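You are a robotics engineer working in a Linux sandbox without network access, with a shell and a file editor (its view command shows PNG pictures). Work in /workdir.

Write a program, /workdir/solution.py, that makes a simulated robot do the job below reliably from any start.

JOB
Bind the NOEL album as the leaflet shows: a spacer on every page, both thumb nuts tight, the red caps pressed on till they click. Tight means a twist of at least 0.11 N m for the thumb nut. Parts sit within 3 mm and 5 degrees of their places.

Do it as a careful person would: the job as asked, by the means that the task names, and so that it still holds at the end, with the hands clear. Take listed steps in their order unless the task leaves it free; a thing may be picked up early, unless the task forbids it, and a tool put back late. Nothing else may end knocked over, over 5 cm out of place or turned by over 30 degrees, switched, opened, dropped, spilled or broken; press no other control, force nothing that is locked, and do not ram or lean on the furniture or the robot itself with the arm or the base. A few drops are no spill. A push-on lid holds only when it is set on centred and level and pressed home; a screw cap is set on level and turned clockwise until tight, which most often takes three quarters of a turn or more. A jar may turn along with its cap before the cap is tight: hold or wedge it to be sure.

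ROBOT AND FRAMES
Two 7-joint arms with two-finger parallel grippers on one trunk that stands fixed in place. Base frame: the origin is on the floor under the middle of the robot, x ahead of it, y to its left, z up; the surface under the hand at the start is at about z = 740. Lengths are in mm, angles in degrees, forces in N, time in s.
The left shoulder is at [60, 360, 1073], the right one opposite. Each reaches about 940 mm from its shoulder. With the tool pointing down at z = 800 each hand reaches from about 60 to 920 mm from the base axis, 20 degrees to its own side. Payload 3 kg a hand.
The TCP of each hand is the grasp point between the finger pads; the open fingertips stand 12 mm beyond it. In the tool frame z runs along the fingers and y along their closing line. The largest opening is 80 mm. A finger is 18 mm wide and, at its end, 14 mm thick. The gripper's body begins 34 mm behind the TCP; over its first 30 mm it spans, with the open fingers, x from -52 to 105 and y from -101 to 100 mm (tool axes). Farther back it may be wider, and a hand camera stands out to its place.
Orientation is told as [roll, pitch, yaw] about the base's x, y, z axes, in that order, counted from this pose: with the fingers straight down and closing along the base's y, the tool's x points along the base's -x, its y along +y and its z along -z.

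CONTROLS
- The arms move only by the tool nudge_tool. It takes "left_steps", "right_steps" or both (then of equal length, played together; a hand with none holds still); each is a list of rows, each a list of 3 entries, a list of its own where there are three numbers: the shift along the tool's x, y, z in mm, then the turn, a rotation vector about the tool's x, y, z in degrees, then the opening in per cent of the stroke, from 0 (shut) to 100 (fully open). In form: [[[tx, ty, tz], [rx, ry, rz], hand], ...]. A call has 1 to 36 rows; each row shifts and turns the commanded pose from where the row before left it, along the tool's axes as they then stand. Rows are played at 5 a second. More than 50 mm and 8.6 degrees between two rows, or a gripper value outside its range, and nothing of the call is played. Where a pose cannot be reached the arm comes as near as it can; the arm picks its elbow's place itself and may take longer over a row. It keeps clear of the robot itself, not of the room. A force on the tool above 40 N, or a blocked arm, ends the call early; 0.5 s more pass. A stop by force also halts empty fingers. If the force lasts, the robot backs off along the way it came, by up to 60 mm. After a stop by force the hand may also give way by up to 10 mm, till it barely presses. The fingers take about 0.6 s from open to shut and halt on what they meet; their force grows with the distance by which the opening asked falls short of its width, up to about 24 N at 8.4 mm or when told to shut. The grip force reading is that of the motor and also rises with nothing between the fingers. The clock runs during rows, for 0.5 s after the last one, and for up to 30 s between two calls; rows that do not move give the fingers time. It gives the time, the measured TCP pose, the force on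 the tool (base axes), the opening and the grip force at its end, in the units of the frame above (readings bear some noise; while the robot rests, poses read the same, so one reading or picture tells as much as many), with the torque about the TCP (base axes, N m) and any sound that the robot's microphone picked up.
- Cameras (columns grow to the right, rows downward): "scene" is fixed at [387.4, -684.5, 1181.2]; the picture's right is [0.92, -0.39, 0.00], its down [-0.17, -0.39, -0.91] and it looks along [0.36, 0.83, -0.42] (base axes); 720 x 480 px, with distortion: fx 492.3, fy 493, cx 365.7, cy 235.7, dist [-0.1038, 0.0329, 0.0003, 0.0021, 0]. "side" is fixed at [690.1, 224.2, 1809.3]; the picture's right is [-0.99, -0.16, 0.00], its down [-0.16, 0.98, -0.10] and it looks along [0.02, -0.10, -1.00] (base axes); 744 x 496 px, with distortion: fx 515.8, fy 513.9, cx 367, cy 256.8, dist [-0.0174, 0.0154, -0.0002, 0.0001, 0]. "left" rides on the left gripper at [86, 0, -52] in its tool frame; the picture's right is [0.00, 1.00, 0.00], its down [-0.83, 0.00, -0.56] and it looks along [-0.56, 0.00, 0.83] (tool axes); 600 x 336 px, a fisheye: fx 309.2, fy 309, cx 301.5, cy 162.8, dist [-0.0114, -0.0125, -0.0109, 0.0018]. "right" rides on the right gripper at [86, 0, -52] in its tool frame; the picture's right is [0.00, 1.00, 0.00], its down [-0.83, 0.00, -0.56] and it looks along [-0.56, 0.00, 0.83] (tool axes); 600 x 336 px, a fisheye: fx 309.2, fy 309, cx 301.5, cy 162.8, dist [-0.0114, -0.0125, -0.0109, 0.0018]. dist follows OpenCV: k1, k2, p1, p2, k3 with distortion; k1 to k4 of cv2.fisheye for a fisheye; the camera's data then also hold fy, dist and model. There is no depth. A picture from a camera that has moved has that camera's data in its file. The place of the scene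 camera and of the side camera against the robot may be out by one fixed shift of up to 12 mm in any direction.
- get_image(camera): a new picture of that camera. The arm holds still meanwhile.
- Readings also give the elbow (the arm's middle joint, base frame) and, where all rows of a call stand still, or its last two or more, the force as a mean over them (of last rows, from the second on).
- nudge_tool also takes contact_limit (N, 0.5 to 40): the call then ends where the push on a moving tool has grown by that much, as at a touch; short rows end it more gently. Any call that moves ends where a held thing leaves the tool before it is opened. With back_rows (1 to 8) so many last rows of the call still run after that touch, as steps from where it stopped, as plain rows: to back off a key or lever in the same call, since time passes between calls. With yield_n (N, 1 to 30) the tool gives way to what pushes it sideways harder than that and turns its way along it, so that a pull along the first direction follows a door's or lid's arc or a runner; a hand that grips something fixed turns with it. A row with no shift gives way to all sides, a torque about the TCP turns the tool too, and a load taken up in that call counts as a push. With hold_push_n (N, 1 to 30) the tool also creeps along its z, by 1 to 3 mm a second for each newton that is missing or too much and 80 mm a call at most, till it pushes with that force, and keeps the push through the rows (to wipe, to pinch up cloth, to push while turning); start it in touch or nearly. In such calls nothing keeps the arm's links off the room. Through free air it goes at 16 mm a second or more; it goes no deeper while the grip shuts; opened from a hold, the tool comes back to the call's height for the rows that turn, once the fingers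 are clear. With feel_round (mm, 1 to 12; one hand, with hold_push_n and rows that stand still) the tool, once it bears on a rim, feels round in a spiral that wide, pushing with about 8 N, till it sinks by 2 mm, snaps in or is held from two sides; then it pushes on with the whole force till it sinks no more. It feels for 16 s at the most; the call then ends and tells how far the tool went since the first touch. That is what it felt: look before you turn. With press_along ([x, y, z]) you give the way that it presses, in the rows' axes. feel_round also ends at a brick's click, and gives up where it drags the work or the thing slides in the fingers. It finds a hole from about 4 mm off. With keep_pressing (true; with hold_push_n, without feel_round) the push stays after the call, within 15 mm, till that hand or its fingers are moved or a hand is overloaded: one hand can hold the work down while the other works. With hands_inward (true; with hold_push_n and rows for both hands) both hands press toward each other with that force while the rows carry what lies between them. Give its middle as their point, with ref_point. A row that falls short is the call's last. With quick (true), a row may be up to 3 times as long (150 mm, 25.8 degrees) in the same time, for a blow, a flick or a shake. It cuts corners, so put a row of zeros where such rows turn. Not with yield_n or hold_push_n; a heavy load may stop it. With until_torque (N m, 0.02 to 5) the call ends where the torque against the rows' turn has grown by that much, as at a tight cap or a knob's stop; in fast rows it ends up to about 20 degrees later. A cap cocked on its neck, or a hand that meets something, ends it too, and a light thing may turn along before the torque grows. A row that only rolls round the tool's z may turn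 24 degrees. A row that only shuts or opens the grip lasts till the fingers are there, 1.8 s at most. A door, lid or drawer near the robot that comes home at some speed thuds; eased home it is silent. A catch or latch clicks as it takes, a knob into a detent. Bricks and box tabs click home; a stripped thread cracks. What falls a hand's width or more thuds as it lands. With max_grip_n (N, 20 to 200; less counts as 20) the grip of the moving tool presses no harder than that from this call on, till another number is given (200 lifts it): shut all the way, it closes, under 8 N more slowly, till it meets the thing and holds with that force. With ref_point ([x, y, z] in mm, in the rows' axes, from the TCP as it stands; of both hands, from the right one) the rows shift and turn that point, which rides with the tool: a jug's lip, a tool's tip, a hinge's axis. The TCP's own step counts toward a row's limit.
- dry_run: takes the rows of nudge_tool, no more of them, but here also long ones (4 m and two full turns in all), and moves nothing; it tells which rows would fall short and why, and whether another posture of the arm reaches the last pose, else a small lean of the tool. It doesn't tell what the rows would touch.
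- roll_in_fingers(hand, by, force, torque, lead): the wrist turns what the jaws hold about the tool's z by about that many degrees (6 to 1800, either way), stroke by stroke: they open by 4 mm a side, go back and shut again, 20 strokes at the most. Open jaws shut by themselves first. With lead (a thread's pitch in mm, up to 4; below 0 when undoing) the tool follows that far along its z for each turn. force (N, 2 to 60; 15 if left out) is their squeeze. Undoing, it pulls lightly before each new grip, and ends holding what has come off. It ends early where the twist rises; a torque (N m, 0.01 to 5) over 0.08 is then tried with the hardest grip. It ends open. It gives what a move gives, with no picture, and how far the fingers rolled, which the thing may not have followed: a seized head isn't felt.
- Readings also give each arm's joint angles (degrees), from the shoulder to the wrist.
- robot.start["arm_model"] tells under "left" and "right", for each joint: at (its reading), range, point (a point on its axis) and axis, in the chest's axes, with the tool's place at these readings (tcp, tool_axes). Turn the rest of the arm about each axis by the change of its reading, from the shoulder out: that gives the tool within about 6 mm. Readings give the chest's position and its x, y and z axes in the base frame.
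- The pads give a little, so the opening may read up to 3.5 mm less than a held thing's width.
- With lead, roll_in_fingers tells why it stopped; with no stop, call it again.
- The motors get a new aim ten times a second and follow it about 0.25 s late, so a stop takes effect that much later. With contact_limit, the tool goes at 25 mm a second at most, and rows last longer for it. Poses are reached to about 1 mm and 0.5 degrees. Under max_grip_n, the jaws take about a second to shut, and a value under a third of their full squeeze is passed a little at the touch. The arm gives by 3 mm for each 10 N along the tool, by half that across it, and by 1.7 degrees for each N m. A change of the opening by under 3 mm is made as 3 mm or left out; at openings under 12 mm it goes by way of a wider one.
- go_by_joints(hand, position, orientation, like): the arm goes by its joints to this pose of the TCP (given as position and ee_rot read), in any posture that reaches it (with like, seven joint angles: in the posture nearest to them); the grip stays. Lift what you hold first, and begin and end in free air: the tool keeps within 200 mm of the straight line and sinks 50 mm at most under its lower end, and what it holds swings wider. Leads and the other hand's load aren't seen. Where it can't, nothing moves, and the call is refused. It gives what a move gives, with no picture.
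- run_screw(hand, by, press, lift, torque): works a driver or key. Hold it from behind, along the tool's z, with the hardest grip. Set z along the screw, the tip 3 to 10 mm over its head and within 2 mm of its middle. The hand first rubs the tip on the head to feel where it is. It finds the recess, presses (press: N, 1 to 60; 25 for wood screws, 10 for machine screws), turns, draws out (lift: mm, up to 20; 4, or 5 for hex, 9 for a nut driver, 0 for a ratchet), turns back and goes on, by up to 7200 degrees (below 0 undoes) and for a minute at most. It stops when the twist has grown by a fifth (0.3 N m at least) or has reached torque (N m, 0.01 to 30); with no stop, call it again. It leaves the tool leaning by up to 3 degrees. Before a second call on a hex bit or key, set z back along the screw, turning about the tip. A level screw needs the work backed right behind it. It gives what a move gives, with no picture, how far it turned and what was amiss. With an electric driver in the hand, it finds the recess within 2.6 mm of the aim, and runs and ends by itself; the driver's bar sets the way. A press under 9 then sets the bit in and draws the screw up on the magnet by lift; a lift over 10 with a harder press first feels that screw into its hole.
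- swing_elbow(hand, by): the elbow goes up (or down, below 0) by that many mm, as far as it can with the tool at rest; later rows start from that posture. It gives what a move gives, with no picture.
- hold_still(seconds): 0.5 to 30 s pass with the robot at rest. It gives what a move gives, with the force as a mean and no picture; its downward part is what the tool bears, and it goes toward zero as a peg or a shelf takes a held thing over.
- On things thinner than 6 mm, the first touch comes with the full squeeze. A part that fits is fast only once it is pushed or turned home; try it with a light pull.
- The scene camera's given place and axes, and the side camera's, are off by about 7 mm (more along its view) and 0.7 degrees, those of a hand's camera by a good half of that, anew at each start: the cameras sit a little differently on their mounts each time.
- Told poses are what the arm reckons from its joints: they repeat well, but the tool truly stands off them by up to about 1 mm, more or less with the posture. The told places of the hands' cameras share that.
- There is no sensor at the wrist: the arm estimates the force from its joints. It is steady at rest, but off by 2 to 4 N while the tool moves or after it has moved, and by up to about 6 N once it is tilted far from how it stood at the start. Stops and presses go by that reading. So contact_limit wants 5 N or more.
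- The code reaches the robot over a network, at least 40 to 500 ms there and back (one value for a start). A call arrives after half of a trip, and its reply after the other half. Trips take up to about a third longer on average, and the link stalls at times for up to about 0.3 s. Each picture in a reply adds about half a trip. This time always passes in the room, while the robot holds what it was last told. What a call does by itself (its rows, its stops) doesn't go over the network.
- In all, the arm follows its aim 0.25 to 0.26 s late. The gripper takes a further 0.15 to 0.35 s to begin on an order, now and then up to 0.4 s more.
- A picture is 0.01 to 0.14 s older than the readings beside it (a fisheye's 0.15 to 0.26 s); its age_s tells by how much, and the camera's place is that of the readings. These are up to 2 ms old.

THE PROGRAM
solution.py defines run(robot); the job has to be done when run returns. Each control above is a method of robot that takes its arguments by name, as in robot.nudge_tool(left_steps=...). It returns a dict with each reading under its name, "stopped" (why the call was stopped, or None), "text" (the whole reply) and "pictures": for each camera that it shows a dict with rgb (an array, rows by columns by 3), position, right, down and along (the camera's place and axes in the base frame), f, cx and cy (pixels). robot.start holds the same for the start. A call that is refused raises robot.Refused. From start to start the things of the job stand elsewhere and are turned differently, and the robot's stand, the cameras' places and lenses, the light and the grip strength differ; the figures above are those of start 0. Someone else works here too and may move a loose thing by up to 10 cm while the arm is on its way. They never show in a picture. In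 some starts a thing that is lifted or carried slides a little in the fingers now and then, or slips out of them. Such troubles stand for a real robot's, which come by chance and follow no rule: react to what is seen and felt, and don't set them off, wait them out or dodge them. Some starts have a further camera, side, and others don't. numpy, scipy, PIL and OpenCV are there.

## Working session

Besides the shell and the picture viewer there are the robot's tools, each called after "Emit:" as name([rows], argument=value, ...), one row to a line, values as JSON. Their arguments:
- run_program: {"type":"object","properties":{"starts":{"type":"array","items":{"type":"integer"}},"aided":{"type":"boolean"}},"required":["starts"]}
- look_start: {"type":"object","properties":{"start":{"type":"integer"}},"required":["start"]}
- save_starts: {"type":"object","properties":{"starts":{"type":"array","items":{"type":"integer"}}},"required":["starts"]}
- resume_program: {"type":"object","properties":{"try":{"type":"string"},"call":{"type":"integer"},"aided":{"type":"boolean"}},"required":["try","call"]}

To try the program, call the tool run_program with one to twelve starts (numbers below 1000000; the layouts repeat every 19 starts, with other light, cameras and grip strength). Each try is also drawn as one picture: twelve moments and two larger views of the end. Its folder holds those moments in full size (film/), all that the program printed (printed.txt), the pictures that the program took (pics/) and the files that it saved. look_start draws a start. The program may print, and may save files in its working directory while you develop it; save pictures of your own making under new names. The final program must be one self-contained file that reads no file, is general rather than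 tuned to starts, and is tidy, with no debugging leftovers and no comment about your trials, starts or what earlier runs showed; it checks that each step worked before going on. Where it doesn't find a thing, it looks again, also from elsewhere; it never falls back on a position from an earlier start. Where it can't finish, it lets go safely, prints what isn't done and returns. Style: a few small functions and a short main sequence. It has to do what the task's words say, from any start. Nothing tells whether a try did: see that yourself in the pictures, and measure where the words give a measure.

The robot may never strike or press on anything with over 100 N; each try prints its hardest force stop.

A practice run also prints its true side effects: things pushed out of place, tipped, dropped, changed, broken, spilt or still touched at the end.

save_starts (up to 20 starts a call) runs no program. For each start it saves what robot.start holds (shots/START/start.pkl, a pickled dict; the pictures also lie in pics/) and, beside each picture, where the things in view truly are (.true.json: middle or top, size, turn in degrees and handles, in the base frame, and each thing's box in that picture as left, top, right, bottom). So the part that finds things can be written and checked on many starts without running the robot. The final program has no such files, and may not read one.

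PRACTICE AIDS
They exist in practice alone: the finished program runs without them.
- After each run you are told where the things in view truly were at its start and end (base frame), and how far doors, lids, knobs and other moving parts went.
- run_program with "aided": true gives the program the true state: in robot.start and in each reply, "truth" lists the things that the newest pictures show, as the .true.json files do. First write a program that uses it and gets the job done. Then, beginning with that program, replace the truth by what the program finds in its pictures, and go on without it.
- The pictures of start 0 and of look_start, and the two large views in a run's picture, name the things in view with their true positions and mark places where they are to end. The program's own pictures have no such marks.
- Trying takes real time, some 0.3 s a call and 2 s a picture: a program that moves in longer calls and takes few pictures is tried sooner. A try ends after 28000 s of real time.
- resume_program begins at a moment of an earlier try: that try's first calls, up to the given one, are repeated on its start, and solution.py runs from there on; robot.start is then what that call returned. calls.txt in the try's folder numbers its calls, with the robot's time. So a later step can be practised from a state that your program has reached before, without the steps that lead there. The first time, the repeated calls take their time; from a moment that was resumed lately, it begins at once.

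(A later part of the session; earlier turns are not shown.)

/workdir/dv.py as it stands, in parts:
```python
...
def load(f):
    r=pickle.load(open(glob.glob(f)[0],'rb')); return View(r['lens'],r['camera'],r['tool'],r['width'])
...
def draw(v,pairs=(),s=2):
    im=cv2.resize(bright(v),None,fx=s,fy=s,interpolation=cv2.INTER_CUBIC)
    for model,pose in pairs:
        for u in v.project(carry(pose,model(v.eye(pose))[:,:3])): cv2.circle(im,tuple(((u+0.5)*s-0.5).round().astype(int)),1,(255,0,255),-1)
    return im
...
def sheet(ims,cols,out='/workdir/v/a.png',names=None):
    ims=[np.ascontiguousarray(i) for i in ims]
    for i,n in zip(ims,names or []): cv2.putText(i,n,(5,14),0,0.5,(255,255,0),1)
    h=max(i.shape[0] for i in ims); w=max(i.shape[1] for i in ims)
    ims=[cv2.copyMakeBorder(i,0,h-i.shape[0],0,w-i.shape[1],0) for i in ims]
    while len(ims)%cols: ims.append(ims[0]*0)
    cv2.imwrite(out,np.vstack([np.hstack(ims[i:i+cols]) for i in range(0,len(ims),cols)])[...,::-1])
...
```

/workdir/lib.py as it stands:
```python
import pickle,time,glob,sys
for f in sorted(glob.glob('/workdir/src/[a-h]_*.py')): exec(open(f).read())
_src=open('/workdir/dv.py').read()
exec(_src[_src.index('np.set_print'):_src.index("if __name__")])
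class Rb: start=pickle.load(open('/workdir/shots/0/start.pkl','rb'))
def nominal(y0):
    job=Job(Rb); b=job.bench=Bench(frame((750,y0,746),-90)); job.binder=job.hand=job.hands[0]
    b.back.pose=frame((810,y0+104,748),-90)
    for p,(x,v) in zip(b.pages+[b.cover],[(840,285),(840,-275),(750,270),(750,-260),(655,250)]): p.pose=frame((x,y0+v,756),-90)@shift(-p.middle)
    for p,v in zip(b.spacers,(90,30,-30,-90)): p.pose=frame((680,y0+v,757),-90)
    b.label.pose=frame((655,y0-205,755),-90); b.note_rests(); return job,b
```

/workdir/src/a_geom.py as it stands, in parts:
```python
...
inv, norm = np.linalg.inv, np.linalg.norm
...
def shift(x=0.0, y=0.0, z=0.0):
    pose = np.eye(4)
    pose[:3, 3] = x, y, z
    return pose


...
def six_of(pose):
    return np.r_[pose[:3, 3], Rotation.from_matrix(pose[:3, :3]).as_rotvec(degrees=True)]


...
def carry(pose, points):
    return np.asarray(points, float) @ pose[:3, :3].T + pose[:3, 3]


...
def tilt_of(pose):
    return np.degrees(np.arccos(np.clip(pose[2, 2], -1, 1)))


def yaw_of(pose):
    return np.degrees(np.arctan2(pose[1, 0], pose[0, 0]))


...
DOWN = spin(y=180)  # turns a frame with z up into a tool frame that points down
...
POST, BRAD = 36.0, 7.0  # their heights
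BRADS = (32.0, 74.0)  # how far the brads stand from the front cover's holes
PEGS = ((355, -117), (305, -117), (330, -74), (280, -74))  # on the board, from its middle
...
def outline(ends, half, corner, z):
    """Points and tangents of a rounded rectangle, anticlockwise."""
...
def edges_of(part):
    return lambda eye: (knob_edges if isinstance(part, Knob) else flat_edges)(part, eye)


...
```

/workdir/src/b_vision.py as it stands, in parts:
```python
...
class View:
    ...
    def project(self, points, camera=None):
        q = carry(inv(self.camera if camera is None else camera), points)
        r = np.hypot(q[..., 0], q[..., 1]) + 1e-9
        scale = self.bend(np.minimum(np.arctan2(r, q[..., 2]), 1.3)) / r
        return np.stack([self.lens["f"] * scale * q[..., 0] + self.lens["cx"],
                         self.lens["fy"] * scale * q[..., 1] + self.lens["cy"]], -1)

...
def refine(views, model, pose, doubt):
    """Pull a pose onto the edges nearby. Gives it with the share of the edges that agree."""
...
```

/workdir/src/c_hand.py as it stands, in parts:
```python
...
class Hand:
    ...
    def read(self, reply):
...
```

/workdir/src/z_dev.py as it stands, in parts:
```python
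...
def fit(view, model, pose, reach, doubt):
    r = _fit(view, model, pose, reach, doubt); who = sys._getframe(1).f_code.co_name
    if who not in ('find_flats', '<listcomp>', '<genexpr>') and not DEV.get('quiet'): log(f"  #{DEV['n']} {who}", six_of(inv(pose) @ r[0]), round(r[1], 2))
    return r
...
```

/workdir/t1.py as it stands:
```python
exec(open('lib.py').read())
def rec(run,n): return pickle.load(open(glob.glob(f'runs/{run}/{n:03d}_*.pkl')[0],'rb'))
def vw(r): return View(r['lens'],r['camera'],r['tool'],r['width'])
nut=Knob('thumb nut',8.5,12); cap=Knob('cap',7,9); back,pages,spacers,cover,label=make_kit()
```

View /workdir/v/a.png

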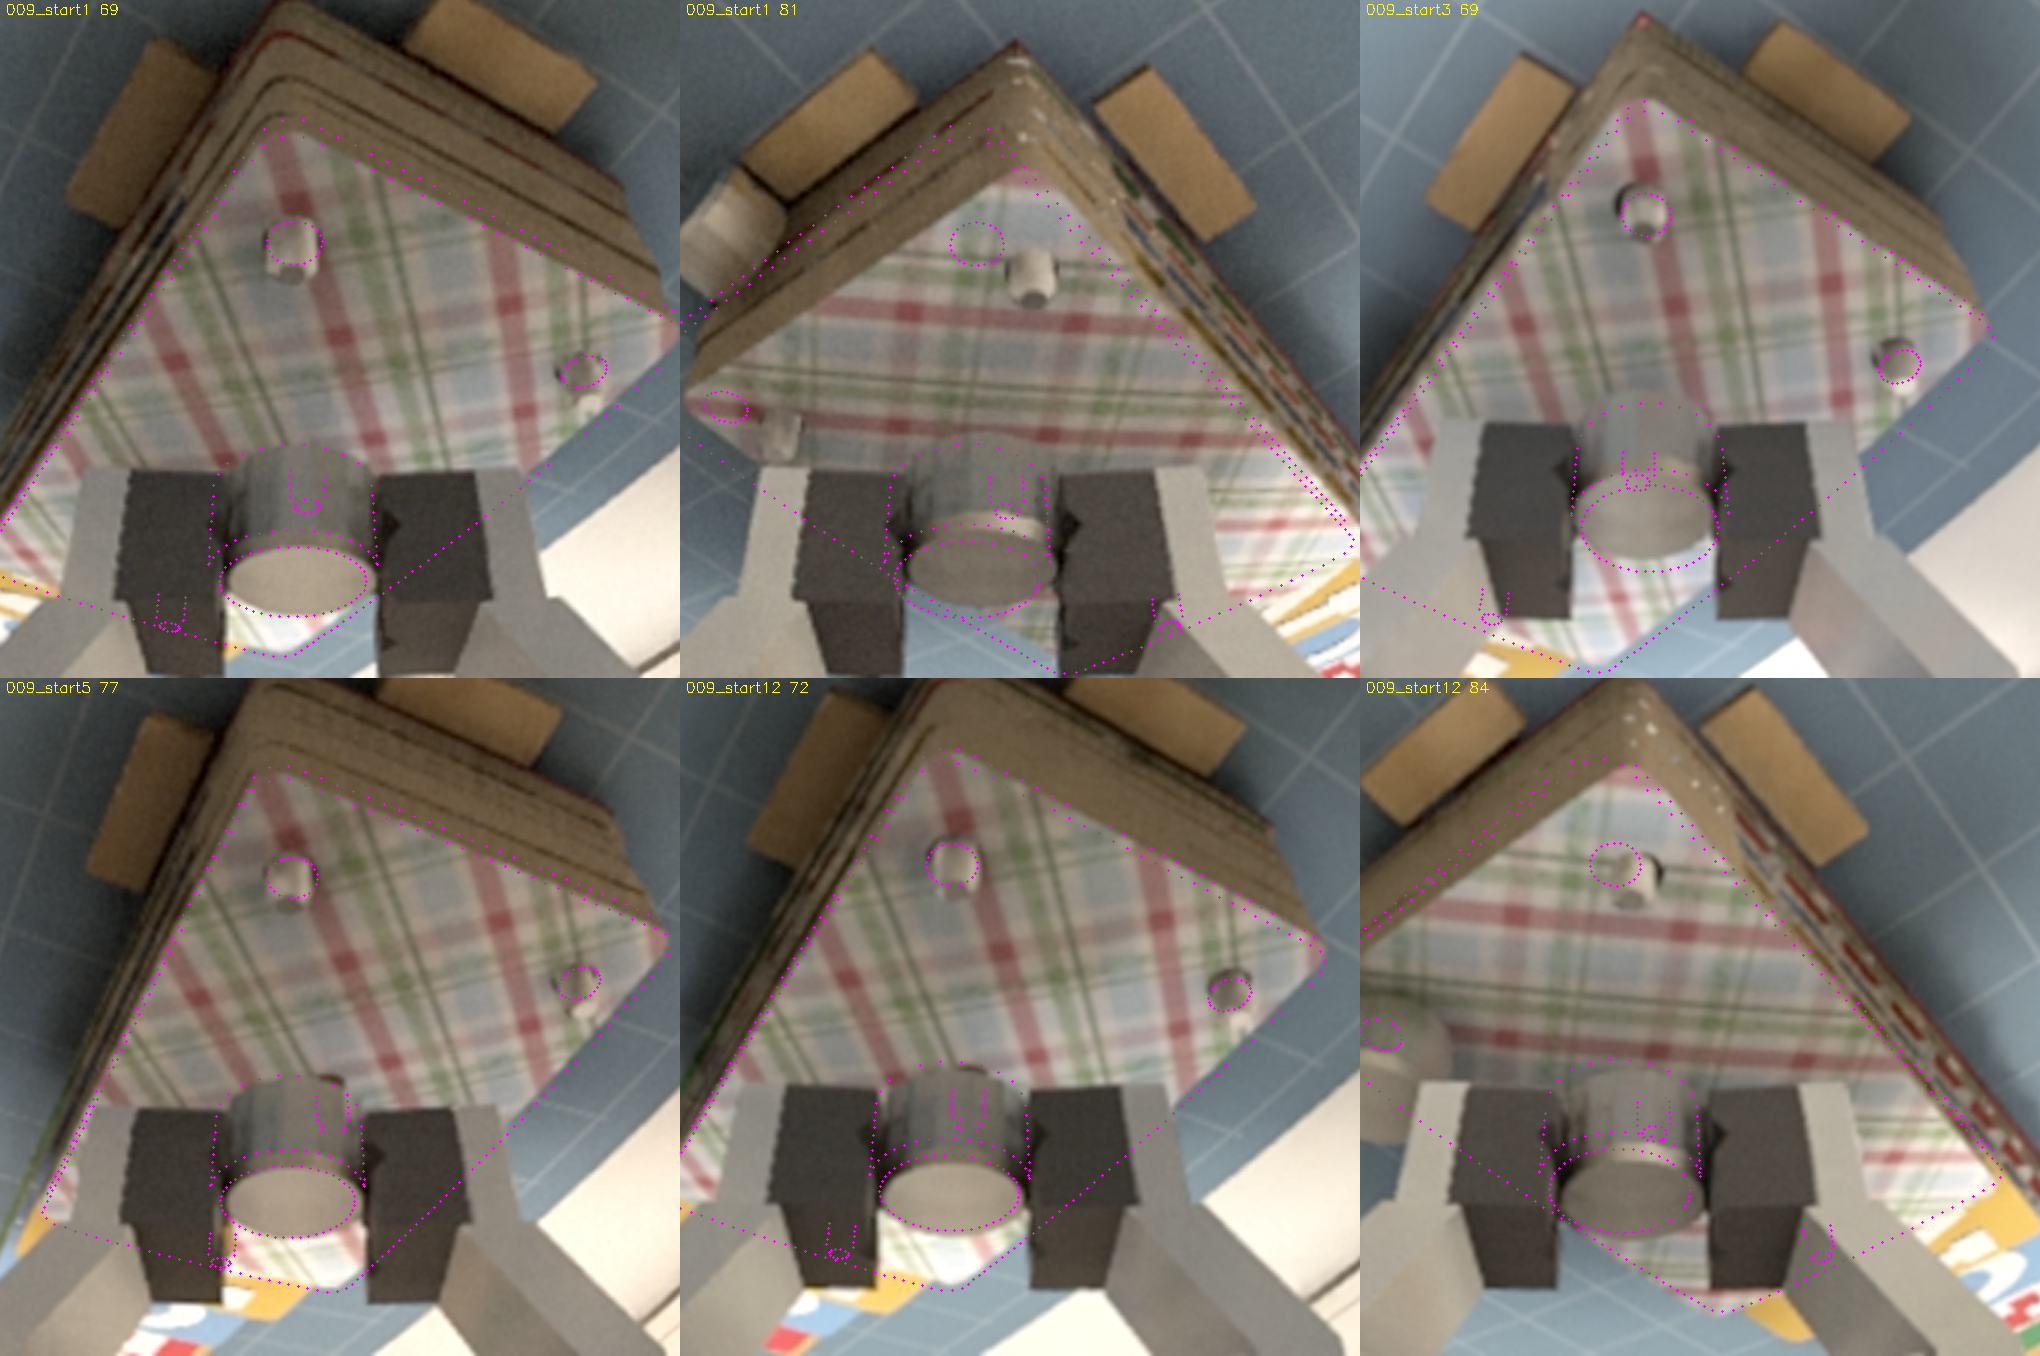

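```bash
cd /workdir && cat > t2.py <<'E'
exec(open('t1.py').read())
ims=[];names=[]
for run,ns in [('009_start12',(73,74,75,76,77,78)),('009_start3',(70,71,72,73,74,75))]:
  r0=rec(run,ns[0]-1); C=dict(r0['poses'])['front cover']
  for n in ns:
    r=rec(run,n); v=vw(r)
    c,a=refine([v],lambda e:outline(cover.ends,30,4,0),C,(1.5,1.5,.5,.3,.3,.5))
    p,b=fit(v,edges_of(nut),c@shift(0,-21,3),(0,0,4,0,0,0),(.4,.4,4,1,1,.1))
    print(run,n,six_of(inv(C)@c),round(a,2),six_of(inv(c)@p),round(b,2))
    im=draw(v,[(edges_of(nut),p),(edges_of(cover),c)],2.5)
    ims.append(im[300:840,480:1000]); names.append(f'{run} {n}')
sheet(ims,4,names=names)
E
python3 t2.py; grep -n "" runs/009_start12/calls.txt | sed -n 256,268p; ls runs/009_start12 | grep -v pkl
```

```text
009_start12 73 [-1.35 -0.76 -0.44 -0.11  0.01 -0.04] 0.74 [  0.17 -21.16   7.61   0.2    0.47  -0.  ] 0.72
009_start12 74 [-0.75 -0.48 -0.12  0.   -0.01 -0.03] 0.43 [ -0.   -20.9    3.65  -0.22  -0.07   0.  ] 0.75
009_start12 75 [-0.9  -0.56 -0.31 -0.07 -0.02  0.02] 0.46 [ -0.27 -20.5    2.73  -0.67  -0.34  -0.  ] 0.68
009_start12 76 [-0.01 -0.54 -0.07  0.   -0.   -0.04] 0.47 [ -0.18 -20.5    1.33  -0.55  -0.33   0.  ] 0.71
009_start12 77 [-0.64  0.18 -0.11  0.05 -0.   -0.28] 0.53 [  0.2  -21.01   0.23  -0.21   0.11  -0.  ] 0.78
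009_start12 78 [-0.03 -0.53 -0.26 -0.01  0.25 -0.82] 0.75 [ -0.16 -20.52   1.16  -0.51  -0.26  -0.  ] 0.67
009_start3 70 [-1.04 -1.72 -0.32 -0.06 -0.01  0.03] 0.71 [ -0.06 -20.97   6.74   0.09  -0.06  -0.  ] 0.7
009_start3 71 [-1.36  0.73 -0.05 -0.05 -0.01  0.21] 0.62 [ -0.04 -20.9    8.36  -0.11   0.05  -0.  ] 0.27
009_start3 72 [ 0.22 -0.59 -0.01 -0.03  0.    0.14] 0.59 [ -0.01 -20.89   4.59  -0.69   0.02  -0.  ] 0.74
009_start3 73 [-0.85 -0.59 -0.07  0.   -0.    0.03] 0.45 [  0.51 -21.78   1.96   0.57   0.58  -0.  ] 0.59
009_start3 74 [-0.64 -1.92 -0.13  0.03  0.   -0.1 ] 0.45 [ -0.06 -21.03   1.57  -0.63  -0.26  -0.  ] 0.79
009_start3 75 [ 0.   -3.58 -0.18  0.02  0.03 -0.29] 0.47 [ -0.59 -20.15   2.24  -1.02  -0.54  -0.  ] 0.61
256:256 400.5 s nudge_tool
257:257 400.6 s get_image
258:258 402.9 s nudge_tool
259:259 403.1 s get_image
260:260 441.2 s roll_in_fingers
261:261 441.4 s get_image
262:262 480.2 s roll_in_fingers
263:263 480.4 s get_image
264:264 518.7 s roll_in_fingers
265:265 518.9 s get_image
266:266 519.8 s nudge_tool
267:267 521.8 s nudge_tool
268:268 521.9 s get_image
calls.txt
film
film.png
pics
printed.txt
solution.py
```

View /workdir/v/a.png

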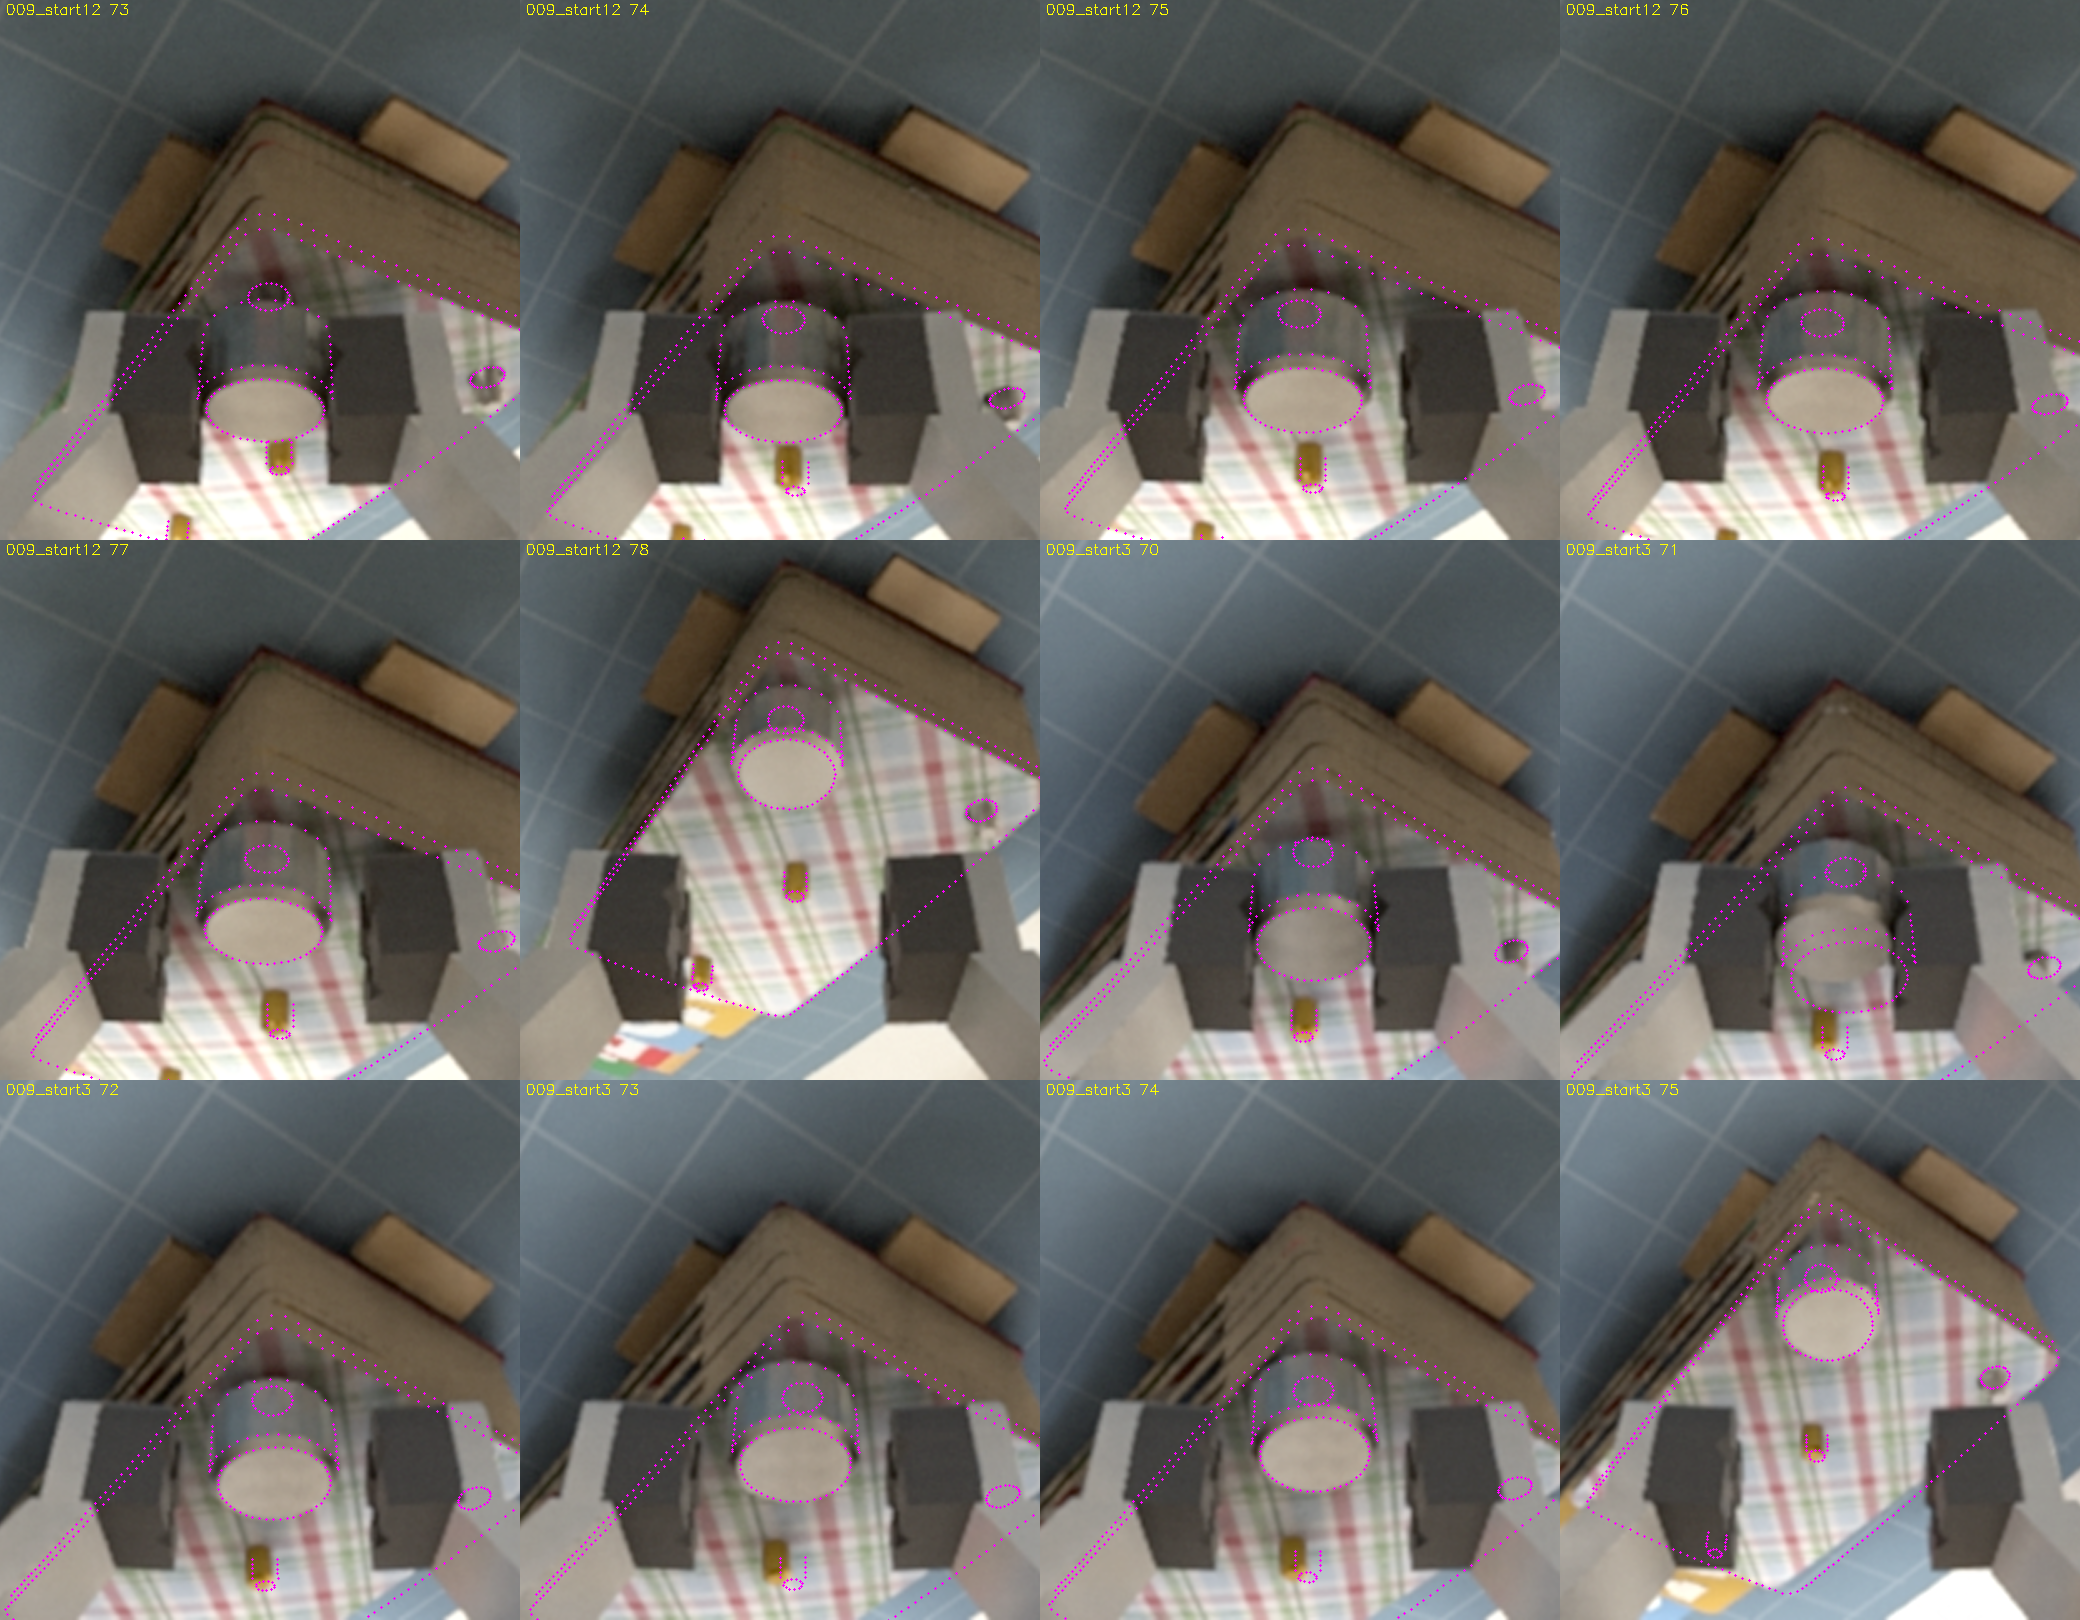

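```bash
cd /workdir && ls runs/009_start11/film | tail -4; python3 -c "
from PIL import Image
im=Image.open('runs/009_start11/film.png'); print(im.size); im.crop((0,600,1280,1000)).save('v/a.png')"; tail -3 runs/009_start0/calls.txt; tail -3 runs/009_start9/calls.txt;  tail -3 runs/009_start11/calls.txt; ls runs/009_start{0,9,11,12,5,1,3,14}/state*|tr '\n' ' '
```

```text
08_198s.png
09_233s.png
10_277s.png
11_317s.png
(1280, 1000)
38 83.7 s nudge_tool
39 84.0 s get_image
40 86.1 s nudge_tool
73 126.8 s nudge_tool
74 126.9 s get_image
75 128.7 s nudge_tool
169 313.6 s nudge_tool
170 314.0 s get_image
171 316.7 s nudge_tool
runs/009_start0/state_0.pkl runs/009_start0/state_32.pkl runs/009_start0/state_40.pkl runs/009_start1/state_0.pkl runs/009_start1/state_103.pkl runs/009_start1/state_119.pkl runs/009_start1/state_135.pkl runs/009_start1/state_151.pkl runs/009_start1/state_181.pkl runs/009_start1/state_197.pkl runs/009_start1/state_218.pkl runs/009_start1/state_240.pkl runs/009_start1/state_277.pkl runs/009_start1/state_294.pkl runs/009_start1/state_32.pkl runs/009_start1/state_328.pkl runs/009_start1/state_49.pkl runs/009_start1/state_69.pkl runs/009_start11/state_0.pkl runs/009_start11/state_106.pkl runs/009_start11/state_126.pkl runs/009_start11/state_142.pkl runs/009_start11/state_162.pkl runs/009_start11/state_171.pkl runs/009_start11/state_32.pkl runs/009_start11/state_51.pkl runs/009_start11/state_68.pkl runs/009_start12/state_0.pkl runs/009_start12/state_102.pkl runs/009_start12/state_122.pkl runs/009_start12/state_139.pkl runs/009_start12/state_159.pkl runs/009_start12/state_192.pkl runs/009_start12/state_226.pkl runs/009_start12/state_246.pkl runs/009_start12/state_268.pkl runs/009_start12/state_308.pkl runs/009_start12/state_32.pkl runs/009_start12/state_331.pkl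 runs/009_start12/state_368.pkl runs/009_start12/state_50.pkl runs/009_start12/state_71.pkl runs/009_start14/state_0.pkl runs/009_start14/state_100.pkl runs/009_start14/state_120.pkl runs/009_start14/state_137.pkl runs/009_start14/state_158.pkl runs/009_start14/state_189.pkl runs/009_start14/state_206.pkl runs/009_start14/state_226.pkl runs/009_start14/state_248.pkl runs/009_start14/state_285.pkl runs/009_start14/state_292.pkl runs/009_start14/state_32.pkl runs/009_start14/state_48.pkl runs/009_start14/state_66.pkl runs/009_start3/state_0.pkl runs/009_start3/state_101.pkl runs/009_start3/state_118.pkl runs/009_start3/state_141.pkl runs/009_start3/state_157.pkl runs/009_start3/state_186.pkl runs/009_start3/state_202.pkl runs/009_start3/state_218.pkl runs/009_start3/state_243.pkl runs/009_start3/state_283.pkl runs/009_start3/state_292.pkl runs/009_start3/state_32.pkl runs/009_start3/state_49.pkl runs/009_start3/state_67.pkl runs/009_start5/state_0.pkl runs/009_start5/state_116.pkl runs/009_start5/state_136.pkl runs/009_start5/state_157.pkl runs/009_start5/state_187.pkl runs/009_start5/state_204.pkl runs/009_start5/state_220.pkl runs/009_start5/state_269.pkl runs/009_start5/state_316.pkl runs/009_start5/state_32.pkl runs/009_start5/state_365.pkl runs/009_start5/state_402.pkl runs/009_start5/state_49.pkl runs/009_start5/state_65.pkl runs/009_start5/state_96.pkl runs/009_start9/state_0.pkl runs/009_start9/state_32.pkl runs/009_start9/state_48.pkl runs/009_start9/state_66.pkl runs/009_start9/state_75.pkl 
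```

View /workdir/v/a.png

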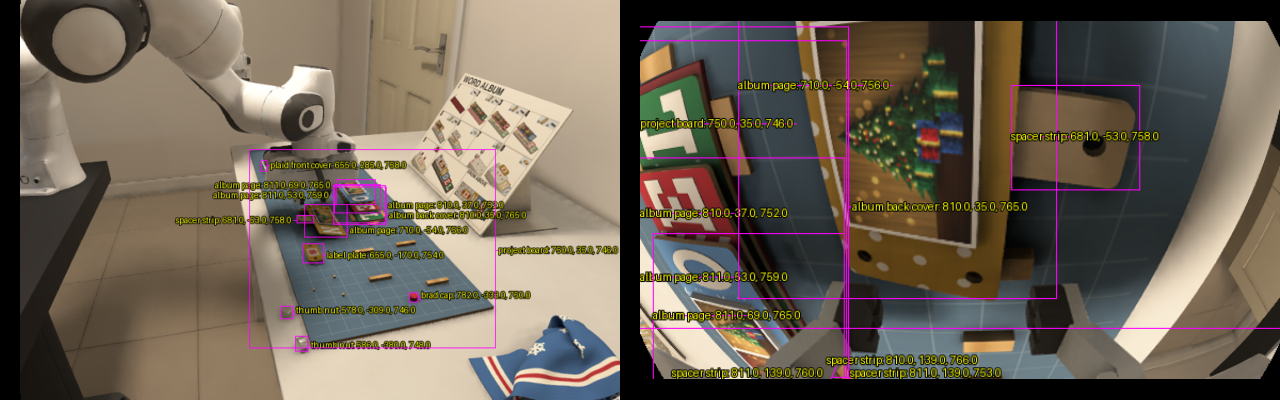

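```bash
cd /workdir && cat > t2.py <<'E'
exec(open('t1.py').read())
ims=[];names=[]
def crop(v,pairs,p,s=5,h=42):
    u=(v.project(p)*s).astype(int); im=draw(v,pairs,s); im=cv2.copyMakeBorder(im,300,300,300,300,0); u+=300
    return im[u[1]-h*s:u[1]+h*s,u[0]-h*s:u[0]+h*s]
for run,ns in [('009_start1',(96,97,98,100)),('009_start12',(99,100,101,103))]:
  for n in ns:
    r=rec(run,n); v=vw(r); P=[p for k,p in r['poses'] if k=='cap'][0]
    if r['load']: P=r['tool']@r['held']
    else: P,_=fit(v,edges_of(cap),P,(6,6,0,0,0,0),(8,8,.1,.1,.1,.1))
    print(n,r['load'] and six_of(r['held'])[:3])
    ims.append(crop(v,[(edges_of(cap),P)],carry(P,[0,0,4]),4)); names.append(f'{run} {n}')
sheet(ims,4,names=names)
E
python3 t2.py
```

```text
96 None
97 [ 0.28  0.59 14.61]
98 [-1.89 -0.26 16.1 ]
100 [-1.88  1.24 16.24]
99 None
100 [-0.56 -0.02 15.11]
101 [-2.13 -1.14 16.42]
103 [-4.51 -0.98 16.83]
```

View /workdir/v/a.png

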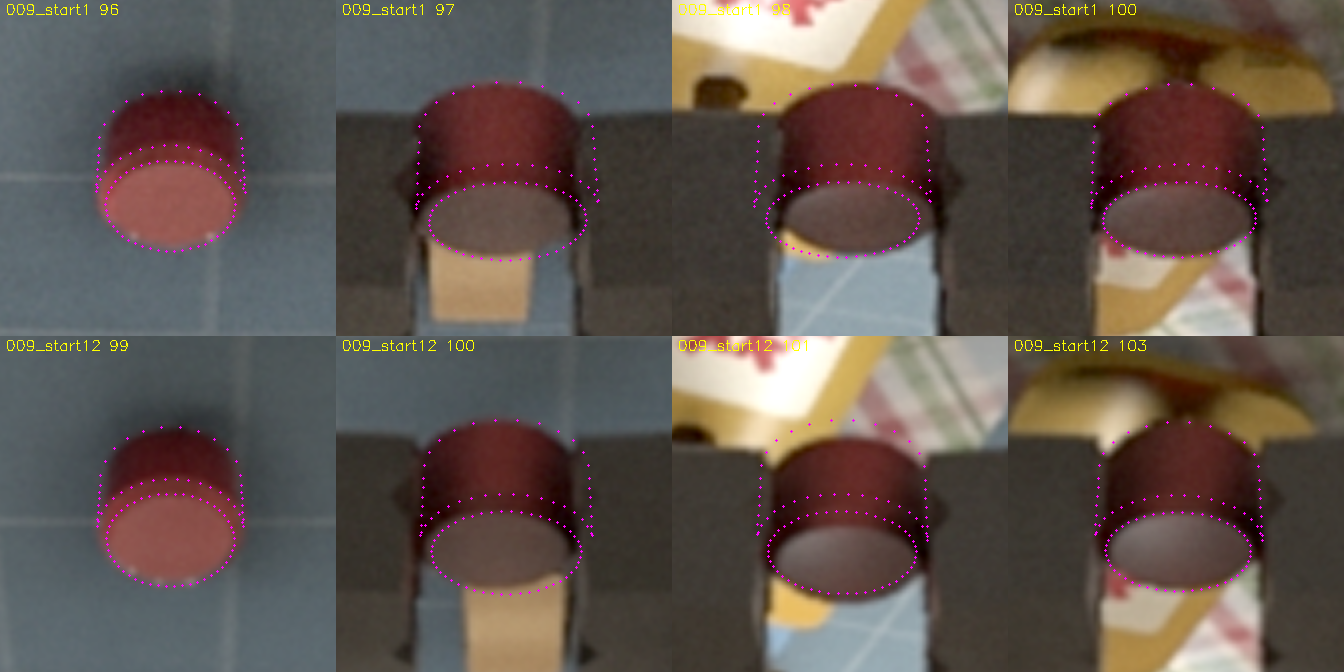

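```bash
cd /workdir && cat > t2.py <<'E'
exec(open('t1.py').read())
for run in ('009_start12','009_start1'):
  D=[]
  for f in sorted(glob.glob(f'runs/{run}/[0-9]*.pkl')):
    r=pickle.load(open(f,'rb')); m=inv(r['tool'])@r['camera']
    D.append((f.split('/')[-1][:-4],m,r['lens']))
  ref=np.median([six_of(m) for _,m,_ in D],0); print(run,ref)
  print(' | '.join(f"{n[:7]} {np.round(m[:3,3]-ref[:3],1)}".replace('  ',' ') for n,m,_ in D[5:25]+D[-22:]))
print({k:v for k,v in D[-1][2].items() if k!='rgb'})
E
python3 t2.py; ls runs/009_start12/pics | head -4; cat runs/009_start12/pics/$(ls runs/009_start12/pics | grep json | tail -1)
```

```text
009_start12 [ 81.77   0.48 -51.4  -27.16 -27.    86.67]
016_ins [-0.2 0.1 -0. ] | 017_pic [-0.  0.4 0. ] | 018_sig [0.2 0.2 0. ] | 019_thr [-0.2 -0.1 0.1] | 020_thr [ 0.1 -0.1 0.6] | 021_ins [-0.1 0.1 -0.1] | 022_pic [-0.5 0.2 -0. ] | 023_sig [-0.  0.2 -0.2] | 024_thr [-0.1 0.2 -0.1] | 025_thr [-0.2 0. -0. ] | 026_ins [ 1.6 -1.  2.9] | 027_pic [ 1.2 -1.1 2.8] | 028_put [ 1.7 -1.1 2.8] | 029_ins [-0.2 -0. -0. ] | 030_pic [0.1 0.1 0.2] | 031_sig [-0.2 -0.  0.2] | 032_thr [-0.4 0.3 0.1] | 033_thr [-0.2 0.2 0.1] | 034_ins [-0.2 0.2 -0. ] | 035_pic [-0.2 0.1 0.1] | 083_pic [ 1.4 -0.5 -0. ] | 084_sig [-0.3 0.8 0. ] | 085_scr [-0.4 1.3 -0.3] | 086_scr [-0.4 1. -0.4] | 087_scr [ 0.6 -0.7 -0.3] | 088_scr [ 1.3 1.6 -0.3] | 089_scr [ 1.6 1.6 -0.3] | 090_scr [ 1.9 1.7 -0.2] | 091_ins [-0.2 -0.3 -0.2] | 092_pic [-0.2 -0.  0.1] | 093_sig [-0.2 0.1 -0.2] | 094_thr [-0.1 0.3 -0.2] | 095_thr [ 0. -0.1 -0.1] | 096_ins [2.7 0.3 2.9] | 097_pic [2.6 1. 2.6] | 098_put [2.5 0.5 2.7] | 099_ins [ 1.4 -0.6 -0.3] | 100_pic [ 1.8 -0.4 0.1] | 101_sig [-0. -0.2 0.1] | 102_pre [ 0.3 -0.1 0.3] | 103_pre [ 0. -0.3 -0. ] | 104_pre [-0.1 -0.3 -0.1]
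009_start1 [ 83.94  -0.76 -44.61 -26.92 -26.98  86.86]
016_ins [ 0.1 0.1 -0. ] | 017_pic [ 0.3 0.1 -0.1] | 018_sig [0.1 0.2 0. ] | 019_thr [-0.  0.1 0. ] | 020_thr [ 0.2 -0.1 -0.2] | 021_ins [ 0.2 -0.1 0.2] | 022_pic [ 0.1 0.3 -0.1] | 023_sig [0.5 0.2 0. ] | 024_thr [ 0.2 0.2 -0. ] | 025_thr [0.1 0.1 0.2] | 026_ins [-5.3 -0.7 -5.7] | 027_pic [-5.4 -0.6 -5.9] | 028_put [-5.2 -0.6 -5.6] | 029_ins [ 0.2 0.4 -0.3] | 030_pic [-0.1 0.4 0.1] | 031_sig [ 0.2 -0.3 0. ] | 032_thr [0.1 0.1 0. ] | 033_thr [-0.  0.1 0.3] | 034_ins [ 0.1 0.6 -0. ] | 035_pic [ 0.2 0.3 -0.2] | 080_pic [-0.6 -1.4 0. ] | 081_sig [0.6 0.1 0.2] | 082_scr [ 0.7 0.2 -0. ] | 083_scr [0.9 0. 0.2] | 084_scr [-0.4 -1.5 0.1] | 085_scr [-0.6 -1.4 -0.1] | 086_scr [-0.6 -1.4 -0.1] | 087_scr [-0.9 -1.1 0.3] | 088_ins [ 0.1 0.2 -0.1] | 089_pic [ 0.2 -0. -0.2] | 090_sig [0. 0.1 0.3] | 091_thr [ 0.2 -0.1 0.1] | 092_thr [-0.  0.1 0.1] | 093_ins [-3.9 -0.3 -5.8] | 094_pic [-4.1 -0.3 -5.6] | 095_put [-4.1 -0.3 -5.9] | 096_ins [-0.5 -1.2 0. ] | 097_pic [-0.4 -1.3 0.1] | 098_sig [-0.1 0.1 -0.1] | 099_pre [-0.6 0.1 0.1] | 100_pre [-0.3 0.  0.1] | 101_pre [-0.1 -0.3 0. ]
{'position': array([785. , 187.8, 844.8]), 'right': array([0.94, 0.35, 0.02]), 'down': array([ 0.28, -0.77,  0.58]), 'along': array([ 0.21, -0.53, -0.82]), 'f': 309.2, 'cx': 301.5, 'cy': 162.8, 'fy': 309.0, 'dist': array([-0.01, -0.01, -0.01,  0.  ]), 'model': 'fisheye', 'age_s': 0.213}
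000_left.json
000_left.png
000_right.json
000_right.png
{"position": [782.0, 192.7, 841.6], "right": [0.9426, 0.3339, 0.0047], "down": [0.2707, -0.7722, 0.5749], "along": [0.1955, -0.5406, -0.8182], "f": 309.2, "cx": 301.5, "cy": 162.8, "fy": 309.0, "dist": [-0.0114, -0.0125, -0.0109, 0.0018], "model": "fisheye", "age_s": 0.244}
```

```bash
cd /workdir && cat > t2.py <<'E'
exec(open('t1.py').read())
for run in ('009_start12','009_start1','009_start5'):
  st=pickle.load(open(sorted(glob.glob(f'runs/{run}/state_*.pkl'))[-1],'rb'))[0]
  H={d['name']:d for c,d in st.values() if c=='Hand'}
  rows=[]
  for f in sorted(glob.glob(f'runs/{run}/[0-9]*.pkl')):
    r=pickle.load(open(f,'rb')); L=r['lens']
    raw=shift(*L['position']); raw[:3,:3]=Rotation.from_matrix(np.c_[L['right'],L['down'],L['along']]).as_matrix()
    if np.allclose(shift(z=H['left']['rise'])@raw@H['left']['mount'],r['camera'],atol=1e-3):
        tool=shift(z=-H['left']['rise'])@r['tool']; m=inv(tool)@raw
        rows.append((yaw_of(tool@DOWN),tilt_of(tool@DOWN),m,tool,raw))
  m0=rows[len(rows)//3][2]
  print(run,'rise',H['left']['rise'],'mount',six_of(H['left']['mount']))
  last=-999
  for y,t,m,tool,raw in sorted(rows,key=lambda r:r[0]):
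    if y-last>14: last=y; print(f'{y:6.0f} {t:4.0f}',m[:3,3]-[86,0,-52],six_of(m@inv(m0))[3:],'world',raw[:3,3]-carry(tool,[86,0,-52]))
E
python3 t2.py
```

```text
009_start12 rise 1.2501847035043738 mount [ 1.03  2.98  1.91 -0.37  0.22 -0.28]
  -180   25 [-0.17  1.1   0.44] [-0.05 -0.   -0.05] world [ 0.03 -1.1  -0.47]
  -129    4 [-0.97  0.21  0.73] [ 0.03 -0.05 -0.08] world [-0.41 -0.84 -0.8 ]
   -90    0 [-0.89 -0.57  0.95] [ 0.04 -0.1  -0.02] world [-0.57 -0.89 -0.95]
   -70    1 [-0.82 -0.82  0.6 ] [ 0.04 -0.07 -0.03] world [-0.5  -1.05 -0.59]
   -39    5 [-0.08 -1.24  0.41] [ 0.03 -0.   -0.01] world [-0.69 -0.99 -0.51]
    -0    0 [ 0.54 -1.26  0.79] [ 0.04  0.1  -0.03] world [-0.54 -1.26 -0.8 ]
   124    5 [0.94 1.04 0.42] [-0.09  0.01 -0.07] world [-0.3  -1.34 -0.5 ]
   140    5 [0.61 1.07 0.39] [-0.13 -0.02 -0.02] world [-0.18 -1.19 -0.46]
009_start1 rise 1.1547586498760438 mount [-1.77 -2.25  6.74 -0.22 -0.03 -0.19]
  -180   25 [0.91 0.09 0.62] [ 0.11  0.02 -0.04] world [ 1.09 -0.09 -0.18]
  -130    4 [0.56 1.21 0.51] [ 0.03 -0.03 -0.02] world [ 1.31 -0.34 -0.47]
   -91    0 [0.03 1.26 0.35] [-0.01  0.02  0.03] world [ 1.26  0.02 -0.35]
   -70    1 [-0.22  0.74  0.55] [-0.05 -0.   -0.02] world [ 0.78  0.05 -0.54]
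   -11    4 [-0.5  -0.45  0.63] [ 0.07 -0.09  0.03] world [ 0.44 -0.5  -0.64]
   180   25 [1.18 0.15 0.96] [0.02 0.02 0.03] world [ 1.48 -0.15 -0.36]
009_start5 rise 0.20600649663981585 mount [ 0.32  0.44 -1.64  0.04 -0.65  0.33]
  -180   25 [0.79 0.19 0.67] [-0.07  0.02  0.04] world [ 1.   -0.19 -0.28]
   -92    8 [-0.11  0.73  0.47] [-0.11  0.07 -0.  ] world [ 0.72 -0.2  -0.45]
   -65    0 [-0.27  0.31  0.2 ] [-0.05  0.01 -0.02] world [ 0.39 -0.11 -0.2 ]
   -45    0 [-0.41  0.12  0.34] [-0.06 -0.02 -0.04] world [ 0.37 -0.2  -0.35]
    -0    0 [-0.2  -0.39  0.3 ] [-0.01  0.07  0.02] world [ 0.2  -0.39 -0.3 ]
    68    0 [ 0.73 -1.1   0.8 ] [-0.05  0.02 -0.03] world [ 0.75 -1.08 -0.8 ]
   120   20 [ 0.99 -0.75  0.65] [-0.03  0.11 -0.03] world [ 1.23 -0.62 -0.27]
   155    4 [1.03 0.05 0.36] [ 0.01  0.03 -0.01] world [ 0.93 -0.49 -0.3 ]
   179   25 [0.84 0.42 0.8 ] [ 0.    0.11 -0.03] world [ 1.09 -0.43 -0.38]
```

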